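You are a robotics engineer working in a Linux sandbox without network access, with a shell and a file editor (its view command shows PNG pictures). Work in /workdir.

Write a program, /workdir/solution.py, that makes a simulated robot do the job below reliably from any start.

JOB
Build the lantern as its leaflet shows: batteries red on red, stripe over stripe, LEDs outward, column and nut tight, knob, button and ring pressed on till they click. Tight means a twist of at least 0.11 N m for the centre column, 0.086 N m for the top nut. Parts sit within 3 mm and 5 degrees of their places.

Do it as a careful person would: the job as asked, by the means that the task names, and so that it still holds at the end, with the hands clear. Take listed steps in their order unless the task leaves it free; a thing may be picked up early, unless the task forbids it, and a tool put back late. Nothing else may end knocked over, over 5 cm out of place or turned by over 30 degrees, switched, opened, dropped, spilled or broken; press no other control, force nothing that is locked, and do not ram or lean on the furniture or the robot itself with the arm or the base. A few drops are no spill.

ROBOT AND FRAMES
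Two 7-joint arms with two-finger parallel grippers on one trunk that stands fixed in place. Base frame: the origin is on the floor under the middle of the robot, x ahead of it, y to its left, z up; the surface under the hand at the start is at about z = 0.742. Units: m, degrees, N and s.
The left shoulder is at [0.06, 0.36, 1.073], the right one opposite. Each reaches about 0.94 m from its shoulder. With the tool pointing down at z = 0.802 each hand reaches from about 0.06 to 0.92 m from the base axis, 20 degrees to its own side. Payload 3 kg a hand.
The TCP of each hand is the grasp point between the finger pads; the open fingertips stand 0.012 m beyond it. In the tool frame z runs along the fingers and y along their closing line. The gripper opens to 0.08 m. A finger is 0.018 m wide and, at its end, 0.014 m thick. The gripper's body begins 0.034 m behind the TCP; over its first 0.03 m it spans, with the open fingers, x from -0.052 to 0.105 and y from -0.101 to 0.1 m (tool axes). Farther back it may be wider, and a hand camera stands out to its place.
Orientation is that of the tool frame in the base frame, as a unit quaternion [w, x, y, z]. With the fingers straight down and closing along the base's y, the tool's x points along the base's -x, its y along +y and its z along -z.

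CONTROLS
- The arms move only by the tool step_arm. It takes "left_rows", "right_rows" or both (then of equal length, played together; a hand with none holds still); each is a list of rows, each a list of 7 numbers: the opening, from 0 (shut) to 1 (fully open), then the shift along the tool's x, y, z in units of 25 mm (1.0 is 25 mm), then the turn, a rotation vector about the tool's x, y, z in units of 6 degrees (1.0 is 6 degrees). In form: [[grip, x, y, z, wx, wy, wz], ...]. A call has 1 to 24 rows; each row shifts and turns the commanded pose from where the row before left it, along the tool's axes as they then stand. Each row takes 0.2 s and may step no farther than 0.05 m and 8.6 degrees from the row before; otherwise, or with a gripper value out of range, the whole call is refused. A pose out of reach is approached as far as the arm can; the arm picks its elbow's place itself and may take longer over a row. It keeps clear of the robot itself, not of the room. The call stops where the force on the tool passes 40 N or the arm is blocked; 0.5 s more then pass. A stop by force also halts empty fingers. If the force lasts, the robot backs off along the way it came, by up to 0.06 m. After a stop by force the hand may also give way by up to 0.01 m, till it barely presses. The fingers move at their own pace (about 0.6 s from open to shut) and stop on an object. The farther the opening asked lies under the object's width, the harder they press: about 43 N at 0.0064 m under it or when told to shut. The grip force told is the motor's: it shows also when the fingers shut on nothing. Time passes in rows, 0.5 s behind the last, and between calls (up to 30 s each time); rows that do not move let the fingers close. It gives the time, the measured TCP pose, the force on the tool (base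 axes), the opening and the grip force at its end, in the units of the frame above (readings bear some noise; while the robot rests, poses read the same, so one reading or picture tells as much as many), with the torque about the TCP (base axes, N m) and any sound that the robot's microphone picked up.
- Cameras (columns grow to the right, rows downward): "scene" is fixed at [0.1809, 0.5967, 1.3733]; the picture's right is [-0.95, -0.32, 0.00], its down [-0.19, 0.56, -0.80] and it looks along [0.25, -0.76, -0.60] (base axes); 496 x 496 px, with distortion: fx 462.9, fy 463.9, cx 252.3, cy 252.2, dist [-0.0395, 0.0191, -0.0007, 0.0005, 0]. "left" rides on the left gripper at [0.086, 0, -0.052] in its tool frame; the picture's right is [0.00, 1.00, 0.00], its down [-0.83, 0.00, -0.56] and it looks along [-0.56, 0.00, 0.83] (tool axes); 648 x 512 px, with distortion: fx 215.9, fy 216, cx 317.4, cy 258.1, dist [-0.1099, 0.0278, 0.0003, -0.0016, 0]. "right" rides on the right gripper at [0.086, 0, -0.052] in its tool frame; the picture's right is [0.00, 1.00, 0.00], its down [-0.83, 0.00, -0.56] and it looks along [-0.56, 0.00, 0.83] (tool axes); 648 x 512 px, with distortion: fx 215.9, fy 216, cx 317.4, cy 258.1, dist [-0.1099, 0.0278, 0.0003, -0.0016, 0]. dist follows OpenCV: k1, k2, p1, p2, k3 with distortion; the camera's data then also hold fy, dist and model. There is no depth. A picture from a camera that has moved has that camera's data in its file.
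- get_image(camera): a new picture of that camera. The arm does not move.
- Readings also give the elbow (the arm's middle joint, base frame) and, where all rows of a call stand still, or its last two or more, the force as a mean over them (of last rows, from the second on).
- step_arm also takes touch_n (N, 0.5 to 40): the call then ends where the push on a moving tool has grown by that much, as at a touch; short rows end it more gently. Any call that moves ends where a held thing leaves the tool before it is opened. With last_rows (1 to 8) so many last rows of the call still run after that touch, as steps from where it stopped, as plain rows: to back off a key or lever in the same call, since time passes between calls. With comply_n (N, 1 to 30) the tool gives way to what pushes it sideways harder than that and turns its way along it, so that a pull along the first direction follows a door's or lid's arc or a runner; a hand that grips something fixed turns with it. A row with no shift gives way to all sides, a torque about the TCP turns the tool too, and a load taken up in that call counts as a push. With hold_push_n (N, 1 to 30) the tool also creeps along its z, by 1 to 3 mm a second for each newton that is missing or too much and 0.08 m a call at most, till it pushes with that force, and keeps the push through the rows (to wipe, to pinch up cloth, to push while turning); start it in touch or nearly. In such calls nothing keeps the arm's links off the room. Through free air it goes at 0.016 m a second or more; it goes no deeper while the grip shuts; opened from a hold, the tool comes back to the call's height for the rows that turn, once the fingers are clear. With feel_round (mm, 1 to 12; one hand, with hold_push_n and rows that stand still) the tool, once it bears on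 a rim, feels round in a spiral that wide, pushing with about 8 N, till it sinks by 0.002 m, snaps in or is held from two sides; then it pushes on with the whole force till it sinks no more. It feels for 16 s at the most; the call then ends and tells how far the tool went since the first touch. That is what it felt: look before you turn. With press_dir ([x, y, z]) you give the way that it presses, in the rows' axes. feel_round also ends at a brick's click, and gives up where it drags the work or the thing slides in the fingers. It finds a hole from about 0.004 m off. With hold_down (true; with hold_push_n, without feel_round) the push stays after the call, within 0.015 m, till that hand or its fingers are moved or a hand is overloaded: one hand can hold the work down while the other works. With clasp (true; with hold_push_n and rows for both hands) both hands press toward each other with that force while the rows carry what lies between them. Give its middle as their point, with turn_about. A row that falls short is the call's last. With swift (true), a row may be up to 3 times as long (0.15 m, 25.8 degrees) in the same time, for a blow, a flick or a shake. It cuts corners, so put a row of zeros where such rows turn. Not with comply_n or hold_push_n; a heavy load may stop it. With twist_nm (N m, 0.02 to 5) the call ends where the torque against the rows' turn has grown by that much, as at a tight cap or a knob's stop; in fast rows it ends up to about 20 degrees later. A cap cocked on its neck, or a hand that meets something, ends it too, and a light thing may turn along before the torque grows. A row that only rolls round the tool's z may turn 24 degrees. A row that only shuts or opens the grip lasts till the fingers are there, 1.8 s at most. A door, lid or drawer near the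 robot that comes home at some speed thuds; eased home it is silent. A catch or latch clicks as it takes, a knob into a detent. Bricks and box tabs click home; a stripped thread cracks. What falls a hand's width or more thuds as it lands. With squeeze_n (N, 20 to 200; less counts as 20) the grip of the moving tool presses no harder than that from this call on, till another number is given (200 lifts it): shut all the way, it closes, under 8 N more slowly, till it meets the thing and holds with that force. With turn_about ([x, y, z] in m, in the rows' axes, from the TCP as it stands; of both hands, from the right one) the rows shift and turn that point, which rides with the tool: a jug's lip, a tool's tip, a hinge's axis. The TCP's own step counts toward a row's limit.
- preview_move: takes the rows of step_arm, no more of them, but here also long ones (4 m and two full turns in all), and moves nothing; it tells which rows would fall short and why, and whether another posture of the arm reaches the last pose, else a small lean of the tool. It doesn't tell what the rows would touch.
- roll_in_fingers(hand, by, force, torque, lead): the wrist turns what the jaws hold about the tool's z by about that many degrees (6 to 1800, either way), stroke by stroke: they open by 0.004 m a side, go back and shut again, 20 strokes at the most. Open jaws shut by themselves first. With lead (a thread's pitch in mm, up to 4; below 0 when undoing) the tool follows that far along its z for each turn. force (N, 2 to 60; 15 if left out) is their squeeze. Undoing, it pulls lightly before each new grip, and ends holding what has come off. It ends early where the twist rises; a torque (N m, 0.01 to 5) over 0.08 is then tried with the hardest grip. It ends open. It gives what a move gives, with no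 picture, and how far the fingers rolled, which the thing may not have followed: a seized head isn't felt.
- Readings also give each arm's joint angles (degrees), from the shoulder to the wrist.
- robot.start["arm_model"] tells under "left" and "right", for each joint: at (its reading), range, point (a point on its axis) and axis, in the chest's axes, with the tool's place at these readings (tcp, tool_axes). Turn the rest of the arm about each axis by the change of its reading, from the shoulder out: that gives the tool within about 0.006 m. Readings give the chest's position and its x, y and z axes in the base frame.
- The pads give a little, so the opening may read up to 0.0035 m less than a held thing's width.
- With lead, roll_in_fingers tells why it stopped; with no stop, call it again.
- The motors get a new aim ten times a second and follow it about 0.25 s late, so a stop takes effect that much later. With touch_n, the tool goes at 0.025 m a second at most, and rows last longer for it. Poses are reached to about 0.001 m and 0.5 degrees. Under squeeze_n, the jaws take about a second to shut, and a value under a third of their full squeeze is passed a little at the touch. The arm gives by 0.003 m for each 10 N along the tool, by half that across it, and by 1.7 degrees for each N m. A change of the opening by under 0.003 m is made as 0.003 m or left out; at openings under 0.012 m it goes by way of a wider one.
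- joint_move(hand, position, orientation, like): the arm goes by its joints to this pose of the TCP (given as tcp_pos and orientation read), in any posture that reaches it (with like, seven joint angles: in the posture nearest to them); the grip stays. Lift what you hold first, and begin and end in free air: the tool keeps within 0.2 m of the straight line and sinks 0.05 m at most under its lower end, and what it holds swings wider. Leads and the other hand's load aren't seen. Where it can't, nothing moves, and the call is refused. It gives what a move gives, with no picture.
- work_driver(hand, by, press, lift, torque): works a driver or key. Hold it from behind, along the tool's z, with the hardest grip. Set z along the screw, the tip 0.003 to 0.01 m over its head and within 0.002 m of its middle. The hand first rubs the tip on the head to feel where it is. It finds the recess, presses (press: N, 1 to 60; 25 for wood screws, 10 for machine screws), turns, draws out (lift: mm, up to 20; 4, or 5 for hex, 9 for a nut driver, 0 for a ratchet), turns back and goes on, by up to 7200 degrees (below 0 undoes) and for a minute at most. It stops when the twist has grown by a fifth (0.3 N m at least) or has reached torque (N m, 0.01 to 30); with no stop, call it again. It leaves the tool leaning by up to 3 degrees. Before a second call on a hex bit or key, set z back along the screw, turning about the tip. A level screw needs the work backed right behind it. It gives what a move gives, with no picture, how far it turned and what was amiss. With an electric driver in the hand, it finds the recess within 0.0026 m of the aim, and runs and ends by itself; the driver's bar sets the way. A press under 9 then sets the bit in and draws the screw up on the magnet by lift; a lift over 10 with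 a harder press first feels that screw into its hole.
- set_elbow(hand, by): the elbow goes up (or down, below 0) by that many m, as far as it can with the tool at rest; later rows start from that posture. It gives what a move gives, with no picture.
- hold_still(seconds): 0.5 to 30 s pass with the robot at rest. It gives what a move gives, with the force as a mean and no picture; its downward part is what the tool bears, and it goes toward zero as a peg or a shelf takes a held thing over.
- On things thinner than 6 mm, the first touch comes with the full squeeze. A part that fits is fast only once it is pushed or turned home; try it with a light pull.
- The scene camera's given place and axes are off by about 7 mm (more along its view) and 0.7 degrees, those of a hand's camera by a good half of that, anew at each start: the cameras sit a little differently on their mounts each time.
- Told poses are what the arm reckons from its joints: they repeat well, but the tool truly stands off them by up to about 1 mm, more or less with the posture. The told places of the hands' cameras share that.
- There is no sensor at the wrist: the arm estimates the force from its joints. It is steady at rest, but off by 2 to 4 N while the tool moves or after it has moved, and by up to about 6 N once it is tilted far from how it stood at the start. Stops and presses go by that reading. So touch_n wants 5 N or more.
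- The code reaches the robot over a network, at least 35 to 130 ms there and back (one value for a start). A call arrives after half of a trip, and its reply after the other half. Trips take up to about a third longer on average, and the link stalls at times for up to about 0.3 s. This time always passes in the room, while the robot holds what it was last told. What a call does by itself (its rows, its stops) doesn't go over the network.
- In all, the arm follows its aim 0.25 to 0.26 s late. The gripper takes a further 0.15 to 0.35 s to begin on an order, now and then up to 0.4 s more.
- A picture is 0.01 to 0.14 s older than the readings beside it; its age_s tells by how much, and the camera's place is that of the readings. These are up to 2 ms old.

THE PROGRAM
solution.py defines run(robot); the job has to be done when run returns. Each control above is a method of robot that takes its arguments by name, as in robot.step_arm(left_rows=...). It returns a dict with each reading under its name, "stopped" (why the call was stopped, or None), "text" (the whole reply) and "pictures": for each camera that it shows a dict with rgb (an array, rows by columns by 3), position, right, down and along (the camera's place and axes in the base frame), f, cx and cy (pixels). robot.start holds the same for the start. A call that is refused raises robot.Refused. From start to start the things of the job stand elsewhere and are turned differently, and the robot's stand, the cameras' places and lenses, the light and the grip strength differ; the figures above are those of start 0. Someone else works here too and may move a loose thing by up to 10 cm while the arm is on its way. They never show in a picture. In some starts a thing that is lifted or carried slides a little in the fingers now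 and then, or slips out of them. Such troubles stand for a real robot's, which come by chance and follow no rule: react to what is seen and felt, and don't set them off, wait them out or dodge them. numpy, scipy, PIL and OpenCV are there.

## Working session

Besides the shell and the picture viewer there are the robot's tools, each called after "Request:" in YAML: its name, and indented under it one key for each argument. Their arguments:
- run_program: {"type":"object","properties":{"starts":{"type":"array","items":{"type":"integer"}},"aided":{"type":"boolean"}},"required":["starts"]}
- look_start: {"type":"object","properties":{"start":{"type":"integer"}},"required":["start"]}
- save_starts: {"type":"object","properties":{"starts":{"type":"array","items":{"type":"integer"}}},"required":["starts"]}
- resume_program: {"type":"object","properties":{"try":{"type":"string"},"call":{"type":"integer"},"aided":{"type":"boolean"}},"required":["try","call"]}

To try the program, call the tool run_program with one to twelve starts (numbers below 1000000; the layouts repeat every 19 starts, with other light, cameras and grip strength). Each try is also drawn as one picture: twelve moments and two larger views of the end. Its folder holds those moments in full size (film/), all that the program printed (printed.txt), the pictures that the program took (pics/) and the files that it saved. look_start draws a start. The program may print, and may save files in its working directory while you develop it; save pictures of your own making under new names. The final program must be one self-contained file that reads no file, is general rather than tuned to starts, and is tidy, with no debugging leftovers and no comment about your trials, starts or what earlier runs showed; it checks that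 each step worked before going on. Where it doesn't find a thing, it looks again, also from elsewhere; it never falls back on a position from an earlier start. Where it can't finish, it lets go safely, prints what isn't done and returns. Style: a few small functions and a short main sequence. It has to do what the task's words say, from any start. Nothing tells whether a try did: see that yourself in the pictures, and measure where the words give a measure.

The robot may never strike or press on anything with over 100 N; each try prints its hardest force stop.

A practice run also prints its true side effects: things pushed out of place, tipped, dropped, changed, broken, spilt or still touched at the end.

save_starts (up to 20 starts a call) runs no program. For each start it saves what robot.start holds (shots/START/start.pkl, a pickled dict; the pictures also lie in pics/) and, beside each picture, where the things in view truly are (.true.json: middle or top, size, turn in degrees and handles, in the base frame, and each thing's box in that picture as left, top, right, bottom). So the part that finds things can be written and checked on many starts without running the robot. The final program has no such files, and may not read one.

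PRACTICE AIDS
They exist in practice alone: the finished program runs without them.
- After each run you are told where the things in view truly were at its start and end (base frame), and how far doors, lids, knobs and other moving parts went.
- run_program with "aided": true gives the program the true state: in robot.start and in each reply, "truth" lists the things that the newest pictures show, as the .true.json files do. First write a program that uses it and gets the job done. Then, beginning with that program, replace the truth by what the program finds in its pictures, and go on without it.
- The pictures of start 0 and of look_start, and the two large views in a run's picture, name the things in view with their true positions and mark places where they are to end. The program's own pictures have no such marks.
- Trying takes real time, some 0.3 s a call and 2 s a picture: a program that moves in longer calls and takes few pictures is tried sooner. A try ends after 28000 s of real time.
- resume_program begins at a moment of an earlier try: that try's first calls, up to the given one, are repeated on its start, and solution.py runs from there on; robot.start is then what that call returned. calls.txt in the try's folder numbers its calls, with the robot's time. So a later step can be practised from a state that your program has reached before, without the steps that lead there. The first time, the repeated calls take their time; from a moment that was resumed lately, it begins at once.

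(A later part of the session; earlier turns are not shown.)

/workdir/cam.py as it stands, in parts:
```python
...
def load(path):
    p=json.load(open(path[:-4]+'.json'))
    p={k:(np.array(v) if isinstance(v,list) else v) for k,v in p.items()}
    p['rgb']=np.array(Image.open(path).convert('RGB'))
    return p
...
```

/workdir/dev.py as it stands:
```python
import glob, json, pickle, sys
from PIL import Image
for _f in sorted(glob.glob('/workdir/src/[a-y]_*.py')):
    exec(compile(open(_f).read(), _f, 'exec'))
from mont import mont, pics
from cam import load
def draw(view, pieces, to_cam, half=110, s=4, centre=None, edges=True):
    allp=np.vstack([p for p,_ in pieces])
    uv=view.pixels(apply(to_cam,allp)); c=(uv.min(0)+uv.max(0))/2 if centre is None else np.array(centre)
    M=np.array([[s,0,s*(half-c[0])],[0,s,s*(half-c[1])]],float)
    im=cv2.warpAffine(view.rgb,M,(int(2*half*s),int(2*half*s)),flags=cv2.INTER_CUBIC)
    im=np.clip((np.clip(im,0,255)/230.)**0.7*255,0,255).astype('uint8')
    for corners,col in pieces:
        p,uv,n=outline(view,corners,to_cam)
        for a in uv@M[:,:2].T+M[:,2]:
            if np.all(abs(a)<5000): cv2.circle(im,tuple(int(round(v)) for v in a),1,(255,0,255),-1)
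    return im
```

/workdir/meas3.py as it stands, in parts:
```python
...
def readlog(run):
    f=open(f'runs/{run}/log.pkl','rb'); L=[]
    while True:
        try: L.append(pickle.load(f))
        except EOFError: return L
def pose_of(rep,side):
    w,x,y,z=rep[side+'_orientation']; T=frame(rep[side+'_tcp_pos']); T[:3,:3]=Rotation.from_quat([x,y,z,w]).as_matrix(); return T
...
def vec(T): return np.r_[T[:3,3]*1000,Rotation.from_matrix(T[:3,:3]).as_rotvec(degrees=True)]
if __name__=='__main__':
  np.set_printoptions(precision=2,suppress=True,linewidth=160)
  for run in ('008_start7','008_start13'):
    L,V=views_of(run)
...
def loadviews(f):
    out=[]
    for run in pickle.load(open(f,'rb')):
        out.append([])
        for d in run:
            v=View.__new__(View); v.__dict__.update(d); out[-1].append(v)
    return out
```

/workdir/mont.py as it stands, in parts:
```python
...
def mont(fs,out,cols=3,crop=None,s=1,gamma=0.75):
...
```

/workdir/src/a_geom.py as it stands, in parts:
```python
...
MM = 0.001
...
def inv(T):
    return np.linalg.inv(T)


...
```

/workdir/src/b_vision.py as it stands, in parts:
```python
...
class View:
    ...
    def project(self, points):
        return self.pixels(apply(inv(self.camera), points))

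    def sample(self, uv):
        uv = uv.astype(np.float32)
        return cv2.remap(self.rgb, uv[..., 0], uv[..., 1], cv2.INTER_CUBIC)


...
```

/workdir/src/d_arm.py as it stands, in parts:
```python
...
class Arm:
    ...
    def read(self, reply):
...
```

View /workdir/tmp/a.png

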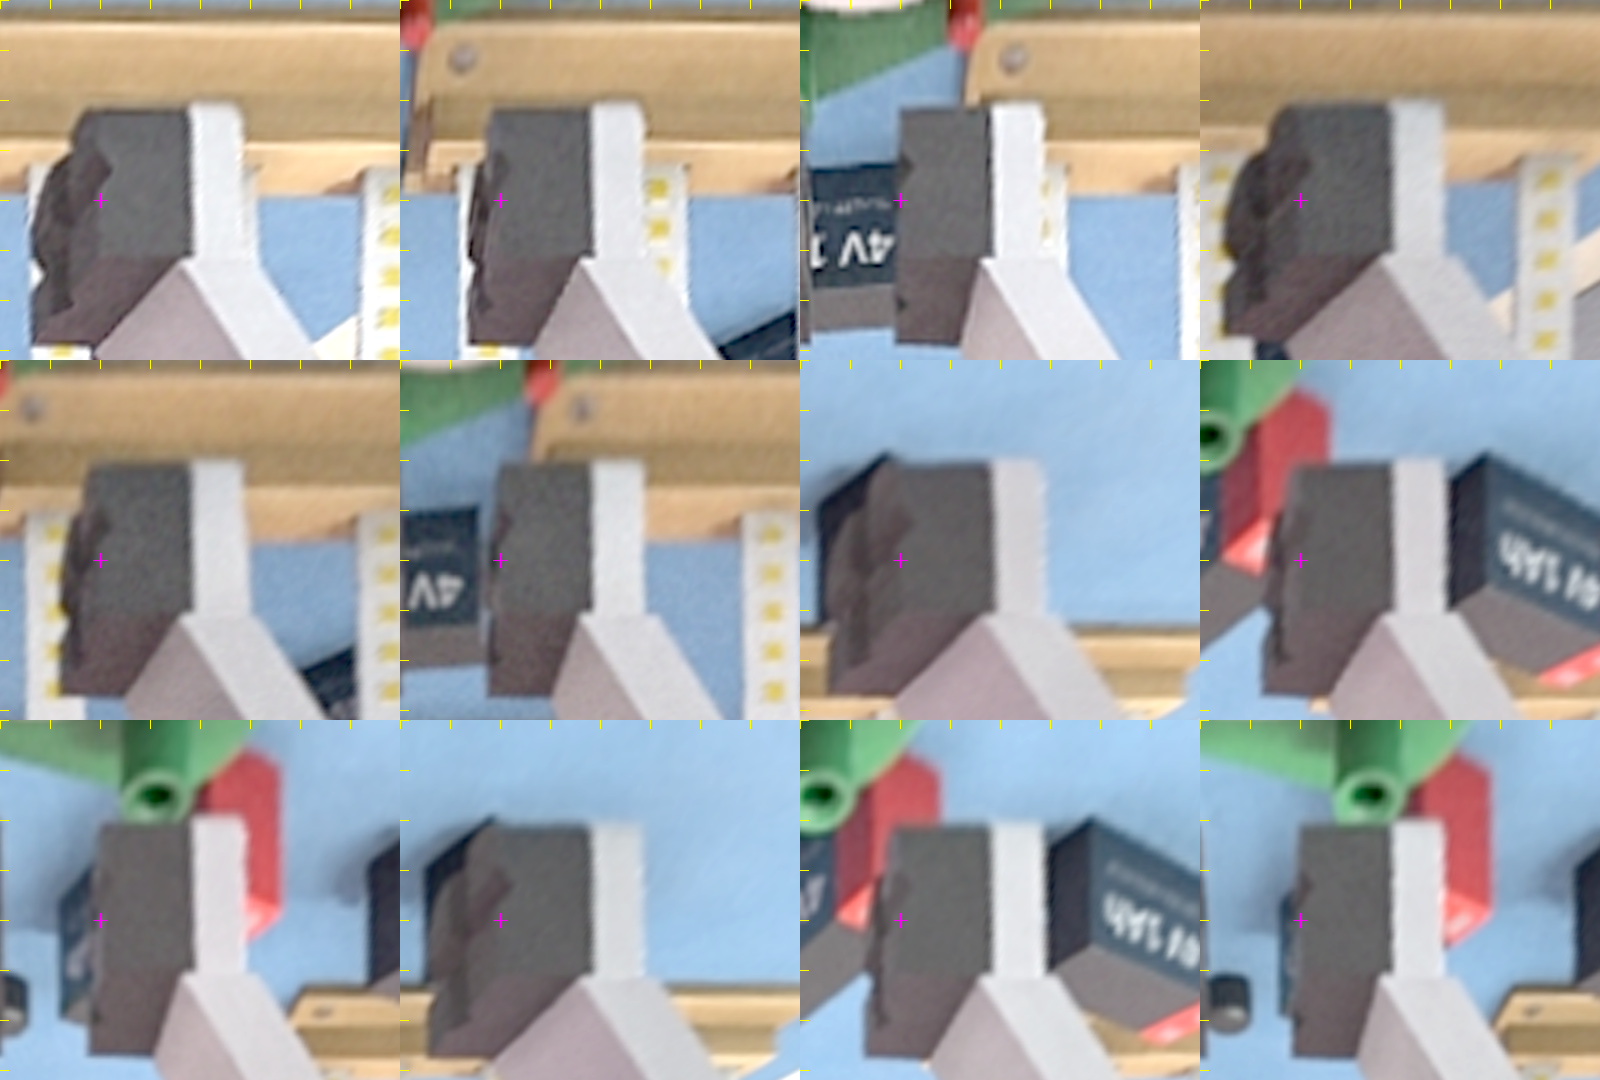

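```bash
cd /workdir && python -c "
import pickle,json
for s in (0,5):
    d=pickle.load(open(f'shots/{s}/start.pkl','rb'))
    print([k for k in d])
    print(json.dumps(d['arm_model']['left'],default=lambda a:a.tolist()))
    print(json.dumps(d['arm_model']['right'],default=lambda a:a.tolist()) if s==0 else '')
    print(d['chest position'],d['chest axes'])
print(d['text'])
for s in range(19):
    d=pickle.load(open(f'shots/{s}/start.pkl','rb')); print(s,d['chest position'],d['left_tcp_pos'],d['right_tcp_pos'])
"
```

```text
['stopped', 'text', 't', 'left_tcp_pos', 'left_orientation', 'left_force', 'left_torque', 'left_gripper_width', 'left_grasp_force', 'left_joint angles', 'left_elbow', 'right_tcp_pos', 'right_orientation', 'right_force', 'right_torque', 'right_gripper_width', 'right_grasp_force', 'right_joint angles', 'right_elbow', 'chest position', 'chest axes', 'pictures', 'arm_model']
{"at": [29.48, -2.83, 5.61, 128.75, 0.33, 54.09, 34.81], "range": [[-164.0, 164.0], [-99.0, 99.0], [-164.0, 164.0], [6.0, 174.0], [-164.0, 164.0], [-33.0, 179.0], [-209.0, 119.0]], "point": [[0.06, 0.36, 0.0], [0.06, 0.36, 0.0], [0.0464, 0.3677, 0.3156], [0.1138, 0.3203, 0.3197], [0.4083, 0.1144, 0.1611], [0.4083, 0.1144, 0.1611], [0.4805, 0.0641, 0.0541]], "axis": [[0.0, 0.0, -1.0], [0.4922, 0.8705, 0.0], [0.043, -0.0243, -0.9988], [0.5748, 0.8183, 0.0048], [-0.6642, 0.4631, 0.5868], [0.5721, 0.8202, 0.0002], [0.0002, -0.0004, 1.0]], "slides": [false, false, false, false, false, false, false], "tcp": [0.4804, 0.0641, -0.0459], "tool_axes": [[-1.0, 0.0015, 0.0002], [0.0015, 1.0, 0.0004], [-0.0002, 0.0004, -1.0]]}
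{"at": [-2.13, -13.33, -0.01, 135.84, 0.03, 57.57, -2.07], "range": [[-164.0, 164.0], [-99.0, 99.0], [-164.0, 164.0], [6.0, 174.0], [-164.0, 164.0], [-33.0, 179.0], [-209.0, 119.0]], "point": [[0.06, -0.36, 0.0], [0.06, -0.36, 0.0], [-0.0128, -0.3573, 0.3075], [0.0674, -0.3603, 0.3265], [0.4353, -0.374, 0.1897], [0.4353, -0.374, 0.1897], [0.5231, -0.3773, 0.0826]], "axis": [[0.0, 0.0, 1.0], [0.0372, 0.9993, 0.0], [-0.2305, 0.0086, 0.973], [0.0373, 0.9993, 0.0], [0.8428, -0.0315, -0.5373], [0.0376, 0.9993, 0.0005], [-0.0013, 0.0005, -1.0]], "slides": [false, false, false, false, false, false, false], "tcp": [0.523, -0.3772, -0.0174], "tool_axes": [[-1.0, 0.0016, 0.0013], [0.0016, 1.0, 0.0005], [-0.0013, 0.0005, -1.0]]}
[0.0, 0.0001, 1.073] [[1.0, 0.0, 0.0], [0.0, 1.0, 0.0], [0.0, 0.0, 1.0]]
['stopped', 'text', 't', 'left_tcp_pos', 'left_orientation', 'left_force', 'left_torque', 'left_gripper_width', 'left_grasp_force', 'left_joint angles', 'left_elbow', 'right_tcp_pos', 'right_orientation', 'right_force', 'right_torque', 'right_gripper_width', 'right_grasp_force', 'right_joint angles', 'right_elbow', 'chest position', 'chest axes', 'pictures', 'arm_model']
{"at": [15.24, 5.07, 4.24, 117.34, -0.45, 57.59, 19.71], "range": [[-164.0, 164.0], [-99.0, 99.0], [-164.0, 164.0], [6.0, 174.0], [-164.0, 164.0], [-33.0, 179.0], [-209.0, 119.0]], "point": [[0.06, 0.36, 0.0], [0.06, 0.36, 0.0], [0.0869, 0.3527, 0.3148], [0.1644, 0.3252, 0.3075], [0.5115, 0.2016, 0.1715], [0.5115, 0.2016, 0.1715], [0.5944, 0.1719, 0.0645]], "axis": [[0.0, 0.0, -1.0], [0.2629, 0.9648, 0.0], [-0.0852, 0.0232, -0.9961], [0.3332, 0.9428, -0.0065], [-0.795, 0.2847, 0.5357], [0.3372, 0.9414, 0.0001], [-0.0003, 0.0, 1.0]], "slides": [false, false, false, false, false, false, false], "tcp": [0.5944, 0.1719, -0.0355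], "tool_axes": [[-1.0, -0.0002, -0.0003], [-0.0001, 1.0, 0.0], [0.0003, 0.0, -1.0]]}

[-0.0, 0.0, 1.073] [[1.0, 0.0, 0.0], [0.0, 1.0, 0.0], [0.0, 0.0, 1.0]]
t: 0.0
left_tcp_pos: [0.5944, 0.1719, 1.0377]
left_orientation: [0.0, 0.0, 1.0, 0.0]
left_force: [0.0, 0.0, 0.0]
left_torque: [0.0, 0.0, 0.0]
left_gripper_width: 0.08
left_grasp_force: 0.1
left_joint angles: [15.2, 5.1, 4.2, 117.3, -0.4, 57.6, 19.7]
left_elbow: [0.164, 0.3249, 1.38]
right_tcp_pos: [0.5341, -0.331, 1.0786]
right_orientation: [0.0, 0.0, 1.0, 0.0]
right_force: [0.0, 0.0, 0.0]
right_torque: [0.0, 0.0, 0.0]
right_gripper_width: 0.08
right_grasp_force: 0.1
right_joint angles: [-0.9, -12.7, 4.1, 131.7, 1.0, 61.0, 2.7]
right_elbow: [0.071, -0.3542, 1.3989]
chest position: [-0.0, 0.0, 1.073]
chest axes: [[1.0, 0.0, 0.0], [0.0, 1.0, 0.0], [0.0, 0.0, 1.0]]
0 [0.0, 0.0001, 1.073] [0.4803, 0.064, 1.027] [0.523, -0.3773, 1.0554]
1 [-0.0001, -0.0, 1.073] [0.623, 0.2166, 1.0847] [0.5459, -0.1959, 1.0654]
2 [0.0001, -0.0002, 1.073] [0.4626, 0.2855, 1.0791] [0.506, -0.1825, 0.9985]
3 [0.0002, -0.0001, 1.0729] [0.5071, 0.2816, 1.0004] [0.6132, -0.1132, 0.9957]
4 [0.0002, -0.0002, 1.0731] [0.5579, 0.1452, 1.0493] [0.4749, -0.3044, 1.0002]
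5 [-0.0, 0.0, 1.073] [0.5944, 0.1719, 1.0377] [0.5341, -0.331, 1.0786]
6 [0.0, 0.0001, 1.0729] [0.4593, 0.312, 0.9893] [0.4817, -0.0592, 1.0]
7 [0.0, 0.0, 1.0731] [0.4837, 0.0357, 1.0012] [0.4814, -0.3425, 1.0331]
8 [-0.0, -0.0, 1.0729] [0.6619, 0.0039, 1.0119] [0.3325, -0.398, 1.0491]
9 [-0.0, 0.0001, 1.0731] [0.5231, 0.1972, 0.9856] [0.5101, -0.2648, 1.08]
10 [-0.0001, 0.0, 1.0731] [0.5976, 0.241, 1.0337] [0.6365, -0.2827, 1.0384]
11 [0.0001, -0.0001, 1.0728] [0.6075, 0.274, 0.982] [0.6087, -0.2795, 1.0141]
12 [-0.0001, -0.0, 1.073] [0.48, 0.0717, 1.0052] [0.5096, -0.4065, 1.0169]
13 [-0.0, -0.0001, 1.0733] [0.5715, 0.1757, 1.0424] [0.5916, -0.1929, 1.0023]
14 [0.0, 0.0001, 1.0732] [0.6093, 0.1667, 1.0083] [0.4783, -0.2341, 0.9879]
15 [-0.0001, 0.0, 1.0731] [0.5446, 0.2455, 1.0685] [0.6355, -0.2784, 0.9949]
16 [-0.0, -0.0001, 1.0729] [0.5679, 0.1478, 0.9883] [0.4422, -0.2904, 0.9988]
17 [0.0001, -0.0, 1.0731] [0.5055, 0.1033, 0.9908] [0.4696, -0.254, 0.9791]
18 [-0.0003, 0.0002, 1.0732] [0.6264, 0.3014, 1.0338] [0.5481, -0.2273, 1.0384]
```

```bash
cd /workdir && python - <<'EOF'
from meas3 import *
np.set_printoptions(precision=1,suppress=True,linewidth=160)
A,B=loadviews('tmp/v008.pkl')
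for v in A[:1]+A[10:17]+A[26:]: print(v.side,v.read[:3,3]*1000,round(np.degrees(np.arctan2(-v.read[0,1],v.read[1,1]))),v.joints)
EOF
cat runs/008_start7/printed.txt | tail; cat shots/0/pics/000_scene.true.json | head -c 1500
```

```text
left [479.6  -1.9 881.8] 0 [33.2, 17.5, 7.5, 126.5, -3.8, 36.3, 43.5]
left [488.4  -1.4 867.8] 60 [42.3, 19.9, -2.2, 125.2, 1.6, 34.9, 99.0]
left [489.2  -1.7 867.9] 0 [32.5, 20.1, 7.5, 125.0, -4.4, 35.2, 43.1]
left [488.9  -1.6 867.8] -60 [22.6, 20.9, 17.3, 124.9, -10.8, 35.5, -12.1]
left [488.8  -1.7 867.7] -120 [12.3, 22.5, 27.5, 124.7, -17.7, 36.4, -67.5]
left [489.   -2.  867.4] -180 [1.8, 25.6, 38.1, 124.0, -25.6, 38.3, -122.3]
left [531.2  -1.5 851.3] 0 [22.9, 41.7, 11.2, 90.0, 10.8, 78.3, 28.5]
right [479.3  -1.8 881.7] 0 [14.7, 18.8, 25.5, 126.8, -13.4, 36.8, 49.9]
right [488.6  -2.1 867.5] -60 [25.8, 20.2, 13.8, 125.6, -8.1, 34.9, 105.2]
right [488.8  -1.7 867.1] 0 [16.4, 21.4, 23.1, 125.3, -14.1, 35.6, 49.7]
right [488.9  -2.1 867.8] 60 [5.1, 23.8, 34.4, 124.9, -22.4, 37.1, -4.7]
right [488.4  -1.4 867.3] 120 [-5.5, 28.2, 45.3, 123.9, -31.8, 40.1, -58.2]
right [488.3  -1.4 867.3] -180 [-14.4, 33.9, 54.8, 123.1, -41.3, 43.8, -112.5]
right [531.3  -1.5 851.8] 0 [11.9, 43.6, 24.7, 90.8, 1.5, 77.3, 33.9]
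right [ 588.6 -478.3 1033.2] 0 [-2.1, 1.3, -10.5, 122.8, 0.1, 56.0, -12.8]
right [ 575.7 -477.8  960.4] 0 [-1.9, 0.5, -10.3, 143.2, 14.0, 17.5, -25.0]
right [ 556.3 -477.4  917. ] 0 [-6.3, 7.1, 1.3, 138.8, 106.7, 2.9, -111.1]
right [ 657.5 -477.7  988.8] 0 [-7.2, 38.3, -2.8, 72.8, -4.0, 102.3, -9.6]
right [ 611.5 -487.  1008.2] 70 [-17.7, 6.9, 4.9, 119.5, -0.7, 53.6, -82.2]
{"time_s": 0.0, "things": [{"name": "lantern base", "centre": [0.55, -0.152, 0.752], "size": [0.1, 0.1, 0.02], "yaw": 22.0, "tilt": 0, "foot_top_z": [0.742, 0.762], "box": [176, 239, 222, 273]}, {"name": "battery", "centre": [0.348, -0.056, 0.759], "size": [0.065, 0.022, 0.035], "yaw": -165.0, "tilt": 0, "foot_top_z": [0.742, 0.777], "box": [258, 289, 293, 310]}, {"name": "battery", "centre": [0.427, -0.167, 0.759], "size": [0.065, 0.022, 0.035], "yaw": -133.0, "tilt": 0, "foot_top_z": [0.742, 0.777], "box": [238, 246, 270, 272]}, {"name": "lantern deck", "centre": [0.337, 0.119, 0.768], "size": [0.1, 0.1, 0.052], "yaw": 37.0, "tilt": 0, "foot_top_z": [0.742, 0.794], "box": [218, 334, 290, 407]}, {"name": "led board", "centre": [0.591, 0.168, 0.783], "size": [0.014, 0.002, 0.07], "yaw": -90.0, "tilt": 2, "foot_top_z": [0.748, 0.818], "box": [92, 326, 106, 358]}, {"name": "led board", "centre": [0.589, 0.126, 0.783], "size": [0.014, 0.002, 0.07], "yaw": -90.0, "tilt": 2, "foot_top_z": [0.748, 0.818], "box": [109, 310, 119, 340]}, {"name": "led board", "centre": [0.589, 0.084, 0.783], "size": [0.014, 0.002, 0.07], "yaw": -90.0, "tilt": 2, "foot_top_z": [0.748, 0.818], "box": [122, 295, 131, 324]}, {"name": "led board", "centre": [0.589, 0.042, 0.783], "size": [0.014, 0.002, 0.07], "yaw": -90.0, "tilt": 2, "foot_top_z": [0.748, 0.818], "box": [134, 280, 142, 308]}, {"name": "guard rod", "centre": [0.615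, -0.31, 0.794], "size": [0.006, 0.006, 0.091], "yaw": -90.0, "tilt": 0, "foo
```

```bash
cd /workdir && cat > t.py <<'EOF'
from meas3 import *
R=loadviews('tmp/v008.pkl')
ims=[]
def rect(v,origin,eu,ev,ur,vr,s):
    u,w=np.meshgrid(np.arange(*ur,1/s),np.arange(vr[1],vr[0],-1/s))
    P=np.array(origin)+(u[...,None]*np.array(eu)+w[...,None]*np.array(ev))*MM
    im=v.sample(v.project(P))
    im=np.clip((np.clip(im,0,255)/200)**0.7*255,0,255).astype('uint8')
    for k in range(int(np.ceil(ur[0]/10))*10,ur[1],10):
        c=int((k-ur[0])*s); cv2.line(im,(c,0),(c,8),(255,255,0))
        if k%(20 if s>=2.5 else 50)==0: cv2.putText(im,str(k),(c-8,20),0,0.35,(255,255,0))
    for k in range(int(np.ceil(vr[0]/10))*10,vr[1],10):
        c=int((vr[1]-k)*s); cv2.line(im,(0,c),(8,c),(255,255,0)); cv2.putText(im,str(k),(9,c+4),0,0.35,(255,255,0))
    return im
if __name__=='__main__':
  for run,V in zip(('008_start7','008_start13'),R):
    L=readlog(run); tr=L[0][2]['truth']
    rods=[t['centre'] for t in tr if t['name']=='guard rod']; print(rods)
    for l in L:
        for t in l[2].get('truth',[]):
            if 'column' in t['name'] or 'ring' in t['name']: last=t
            if 'column' in t['name']: col=t
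    print(col,last)
    c=np.array(min(rods,key=lambda c:c[1])); c[2]=0.742
    ims.append(rect(V[34],c,(0,1,0),(0,0,1),(-110,170),(-10,200),3.3))
    ims.append(rect(V[35],c+[0,0,0.006],(0,1,0),(1,0,0),(-110,170),(-50,50),3.3))
  mont([ims[0],ims[2],ims[1],ims[3]],'tmp/a.png',2,None,1,1)
EOF
cp t.py rect.py; python t.py
```

```text
[[0.615, -0.31, 0.794], [0.615, -0.352, 0.794], [0.615, -0.394, 0.794], [0.615, -0.436, 0.794]]Traceback (most recent call last):
  File "/workdir/t.py", line 23, in <module>
    print(col,last)
          ^^^
NameError: name 'col' is not defined
```

View /workdir/tmp/a.png

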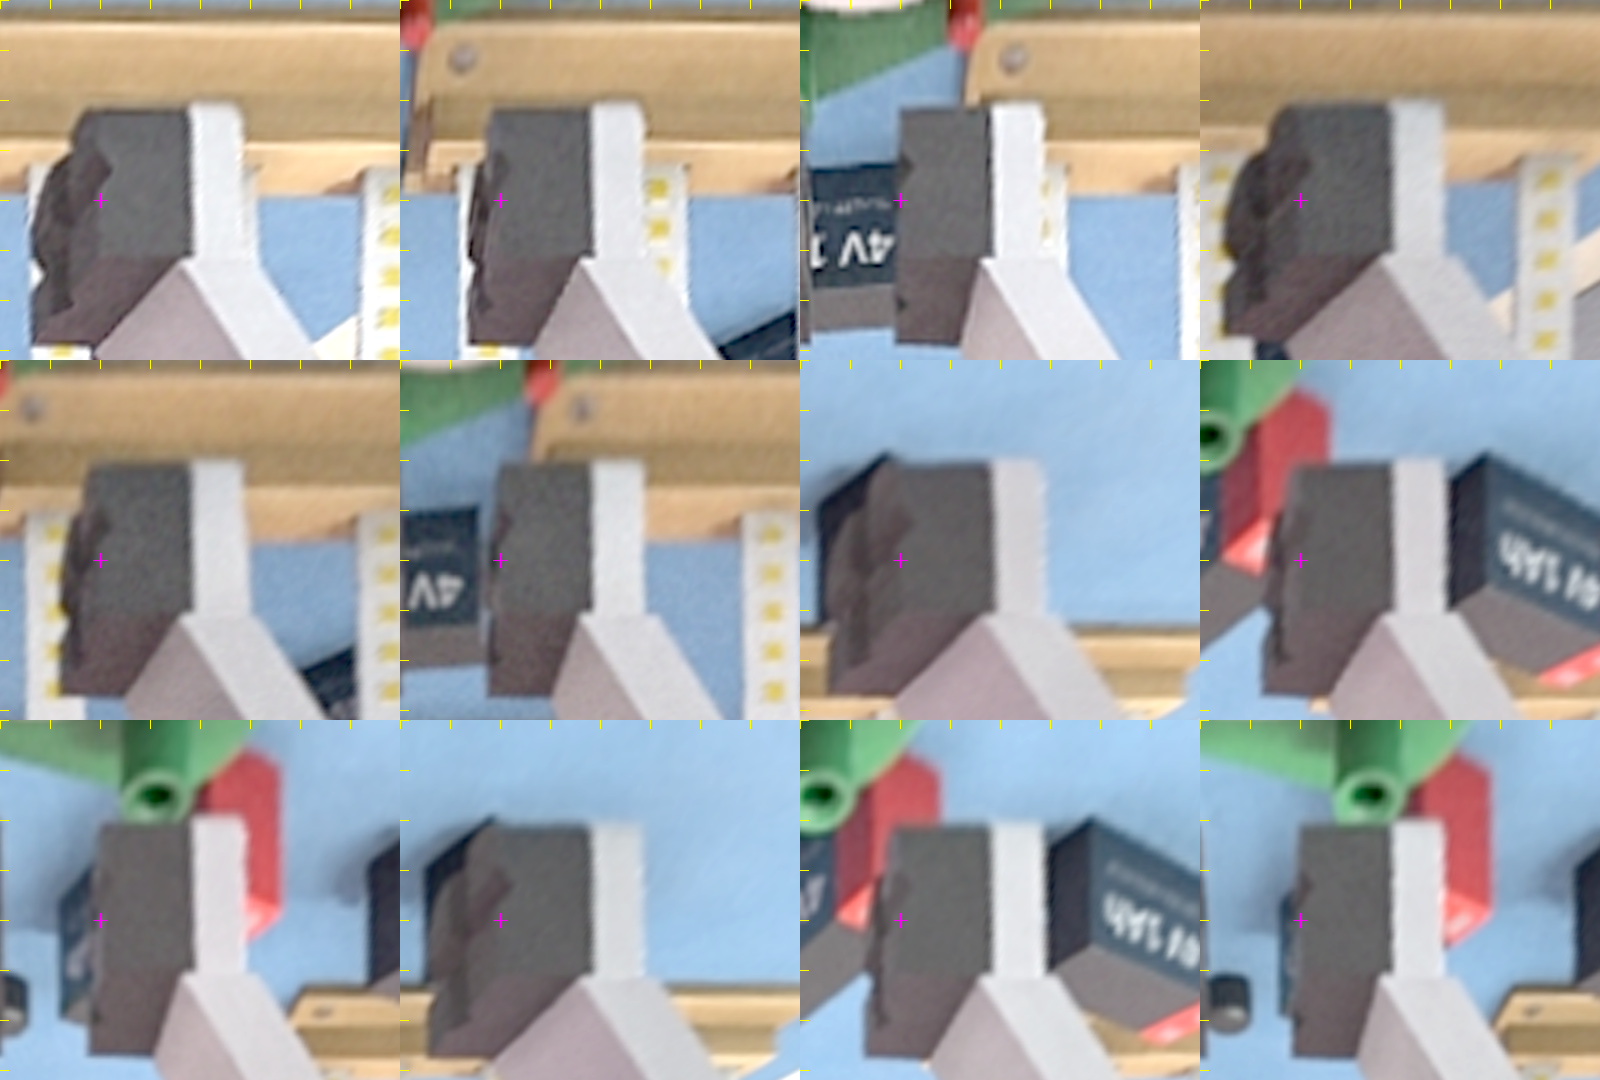

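```bash
cd /workdir && python - <<'EOF'
s=open('rect.py').read()
a=s.index("    for l in L:"); b=s.index("    c=np.array(min")
s=s[:a]+s[b:]
open('rect.py','w').write(s)
EOF
python rect.py && grep -h -o '"name": "[^"]*\(column\|ring\)[^}]*' shots/*/pics/*.true.json | cut -c1-170 | sort | uniq | awk 'NR%6==1' | head
```

```text
[[0.615, -0.31, 0.794], [0.615, -0.352, 0.794], [0.615, -0.394, 0.794], [0.615, -0.436, 0.794]]
[[0.665, -0.21, 0.794], [0.665, -0.252, 0.794], [0.665, -0.294, 0.794], [0.665, -0.336, 0.794]]
```

View /workdir/tmp/a.png

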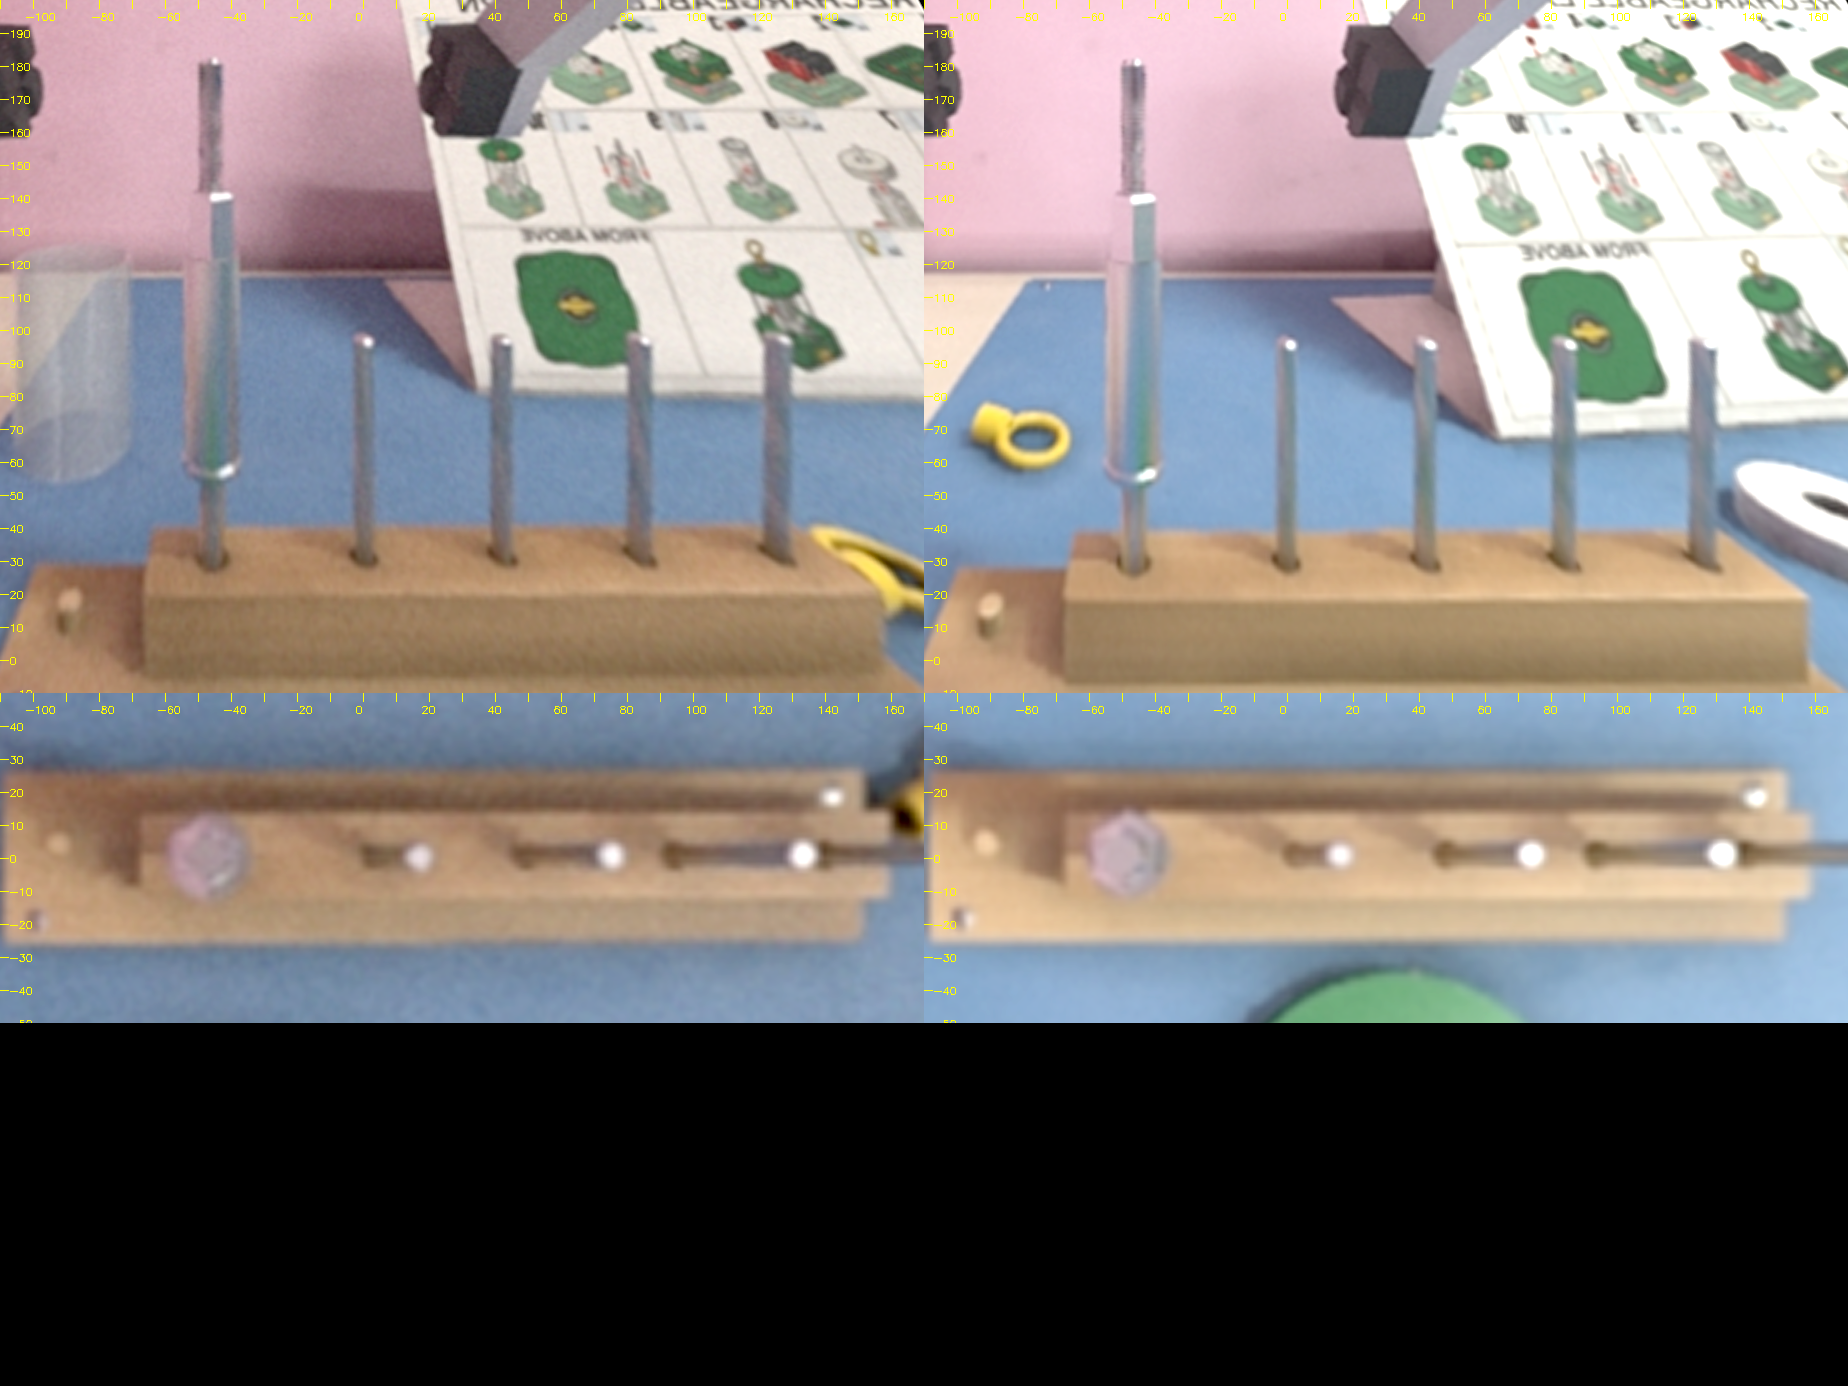

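```bash
cd /workdir && python - <<'EOF'
from meas3 import *
np.set_printoptions(precision=2,suppress=True,linewidth=160)
L=readlog('008_start13')
for i in range(2,75):
    if L[i][0]=='get_image':
        s=L[i][1]['camera']
        print(i,len(L[i-2][1].get(s+'_rows',[])),vec(inv(pose_of(L[i-1][2],s))@pose_of(L[i-2][2],s)))
print(L[5][2].keys())
print(L[4][2]['text'][:1500])
EOF
cat meas2.py | head -60; cat ortho.py
```

```text
5 3 [ 0.1  -0.3  -0.1   0.    0.    0.11]
8 1 [-0.2  -0.3   0.7   0.    0.11  0.11]
11 2 [-0.1  -0.2   0.    0.11 -0.11 -0.11]
14 2 [-0.1  -0.2   0.   -0.11 -0.11  0.  ]
17 2 [-0.5   0.   -0.2  -0.11  0.11 -0.11]
20 2 [-0.   -0.1  -0.1   0.11 -0.11 -0.  ]
23 3 [0.   0.1  0.   0.   0.   0.11]
26 1 [0. 0. 0. 0. 0. 0.]
29 1 [0. 0. 0. 0. 0. 0.]
32 1 [0. 0. 0. 0. 0. 0.]
35 8 [-0.1  -0.17  0.2  -0.16  0.04 -0.06]
38 8 [0.   0.   0.   0.   0.   0.23]
41 8 [-0.68  0.18 -0.1   0.    0.    0.  ]
44 8 [ 0.09 -0.05  0.2  -0.    0.    0.16]
47 8 [ 0.1  -0.1   0.1  -0.   -0.    0.23]
51 12 [-0.06  0.1   0.08  0.07  0.11 -0.22]
56 3 [ 0.7   0.8  -0.6   0.    0.   -0.11]
59 1 [ 0.3  -0.9   0.    0.    0.11 -0.11]
62 2 [-0.5  -0.3  -0.1   0.11 -0.11  0.11]
65 2 [-0.1   0.    0.3  -0.11 -0.11 -0.  ]
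68 2 [-0.2   0.   -0.2  -0.11  0.11 -0.11]
71 2 [-0.1  -0.3   0.    0.11 -0.   -0.  ]
74 3 [0.2 0.3 0.2 0.  0.  0. ]
dict_keys(['stopped', 'text', 'taken', 'truth'])
t: 6.5
left_tcp_pos: [0.4269, 0.0307, 0.8816]
left_orientation: [0.0, 0.0, 1.0, 0.0]
left_force: [-0.1, -0.1, -0.6]
left_mean force: [-0.11, -0.05, -0.56]
left_torque: [-0.25, -0.04, -0.03]
left_gripper_width: 0.08
left_grasp_force: 0.1
left_joint angles: [25.5, 9.7, 16.0, 138.9, -5.0, 31.9, 45.4]
left_elbow: [0.169, 0.283, 1.3711]
right_tcp_pos: [0.3002, -0.4498, 1.0503]
right_orientation: [0.0, 0.0, 1.0, 0.001]
right_force: [0.1, 0.4, -0.1]
right_mean force: [0.05, 0.45, -0.04]
right_torque: [-0.19, -0.14, 0.05]
right_gripper_width: 0.08
right_grasp_force: 0.1
right_joint angles: [-7.2, -58.2, -12.7, 167.2, -11.4, 70.7, -10.2]
right_elbow: [-0.1669, -0.349, 1.308]
left joints allow a turn about the tool's z of: [290.0, -70.0]
chest position: [-0.0, -0.0001, 1.0733]
chest axes: [[1.0, 0.0, 0.0], [0.0, 1.0, 0.0], [0.0, 0.0, 1.0]]
from meas1 import *
from ortho import ortho
raw={f.split('/')[-1][:3]:load(f) for f in pics('004')}
ims=[]
for k,m in (('057',xm[:6]),('069',xm[:6]),('021',xm[6:12]),('028',xm[6:12])):
    p=dict(raw[k]); M=CAMERA@twist(m)
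    p['position']=M[:3,3]; p['right'],p['down'],p['along']=M[:3,:3].T
    ims.append(ortho(p,[0.0088,0,0],[0,1,0],[0,0,1],(0.07,0.022),0.0001,0.005))
Image.fromarray(np.vstack(ims)).save('tmp/a.png')
ims=measure([V[k] for k in ('021','023','018')],lambda p:[(cylinder(p['R'],0,p['h']),DARK),(cylinder(p['r'],p['h']),None)],dict(R=15,h=8,r=4),frame((0.502,-0.2525,0.741)),name='nut')
ims+=measure([V[k] for k in ('028','030')],lambda p:[(cylinder(p['R'],0,p['h']),LIGHT),(cylinder(p['r'],p['h']),DARK)],dict(R=25,h=14,r=7.5),frame((0.349,-0.345,0.741)),name='ret')
ims+=measure([V[k] for k in ('033','035','043')],lambda p:[(cylinder(p['R'],0,p['h0']),GREEN),(cylinder(p['r'],p['h']),DARK),(cylinder(p['b'],p['h1'],p['h']),None)],dict(R=54,h0=4,r=4,h=28,b=17,h1=16),frame((0.501,-0.361,0.741)),name='hood')
ims+=measure([V[k] for k in ('039','041','047')],lambda p:[(cylinder(p['R'],0,p['h']),LIGHT),(cylinder(p['r'],p['h']),-LIGHT)],dict(R=29,h=92,r=27),frame((0.532,-0.536,0.741)),name='globe')
ims+=measure([V[k] for k in ('016','018','026')],lambda p:[(block(p['l'],p['w'],0,p['h']),np.array([0,0,-1.])),(block(p['c'],p['w'],0,p['h'],x=p['l']/2-p['c']/2),RED)],dict(l=65,w=22,h=35,c=14),frame((0.427,-0.167,0.741),-133),name='bat')
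ims+=measure([V[k] for k in ('069','071')],lambda p:[(cylinder(p['R'],0,p['h']),DARK)],dict(R=8.5,h=14),frame((0.49,0.056,0.741)),name='knob')
mont(ims,'tmp/b.png',4,None,0.8,1)
from cam import *
from mont import mont
def ortho(p,o,ex,ey,half=(0.06,0.06),res=0.0002,grid=0.01):
    ex=np.array(ex,float);ey=np.array(ey,float)
    xs=np.arange(-half[0],half[0],res); ys=np.arange(half[1],-half[1],-res)
    X=np.array(o)+xs[None,:,None]*ex+ys[:,None,None]*ey
    uv=proj(p,X).reshape(len(ys),len(xs),2).astype('float32')
    im=cv2.remap(p['rgb'],uv[...,0],uv[...,1],cv2.INTER_CUBIC)
    im=np.clip((im/220.)**0.7*255,0,255).astype('uint8')
    if grid:
        for gx in np.arange(-20,21)*grid:
            for gy in np.arange(-20,21)*grid:
                c=(int(round((gx+half[0])/res)),int(round((half[1]-gy)/res)))
                cv2.circle(im,c,2 if gx==0 or gy==0 else 1,(255,0,255),-1)
    return im
def ax(yaw):
    c,s=np.cos(np.radians(yaw)),np.sin(np.radians(yaw)); return np.array([c,s,0]),np.array([-s,c,0])
```

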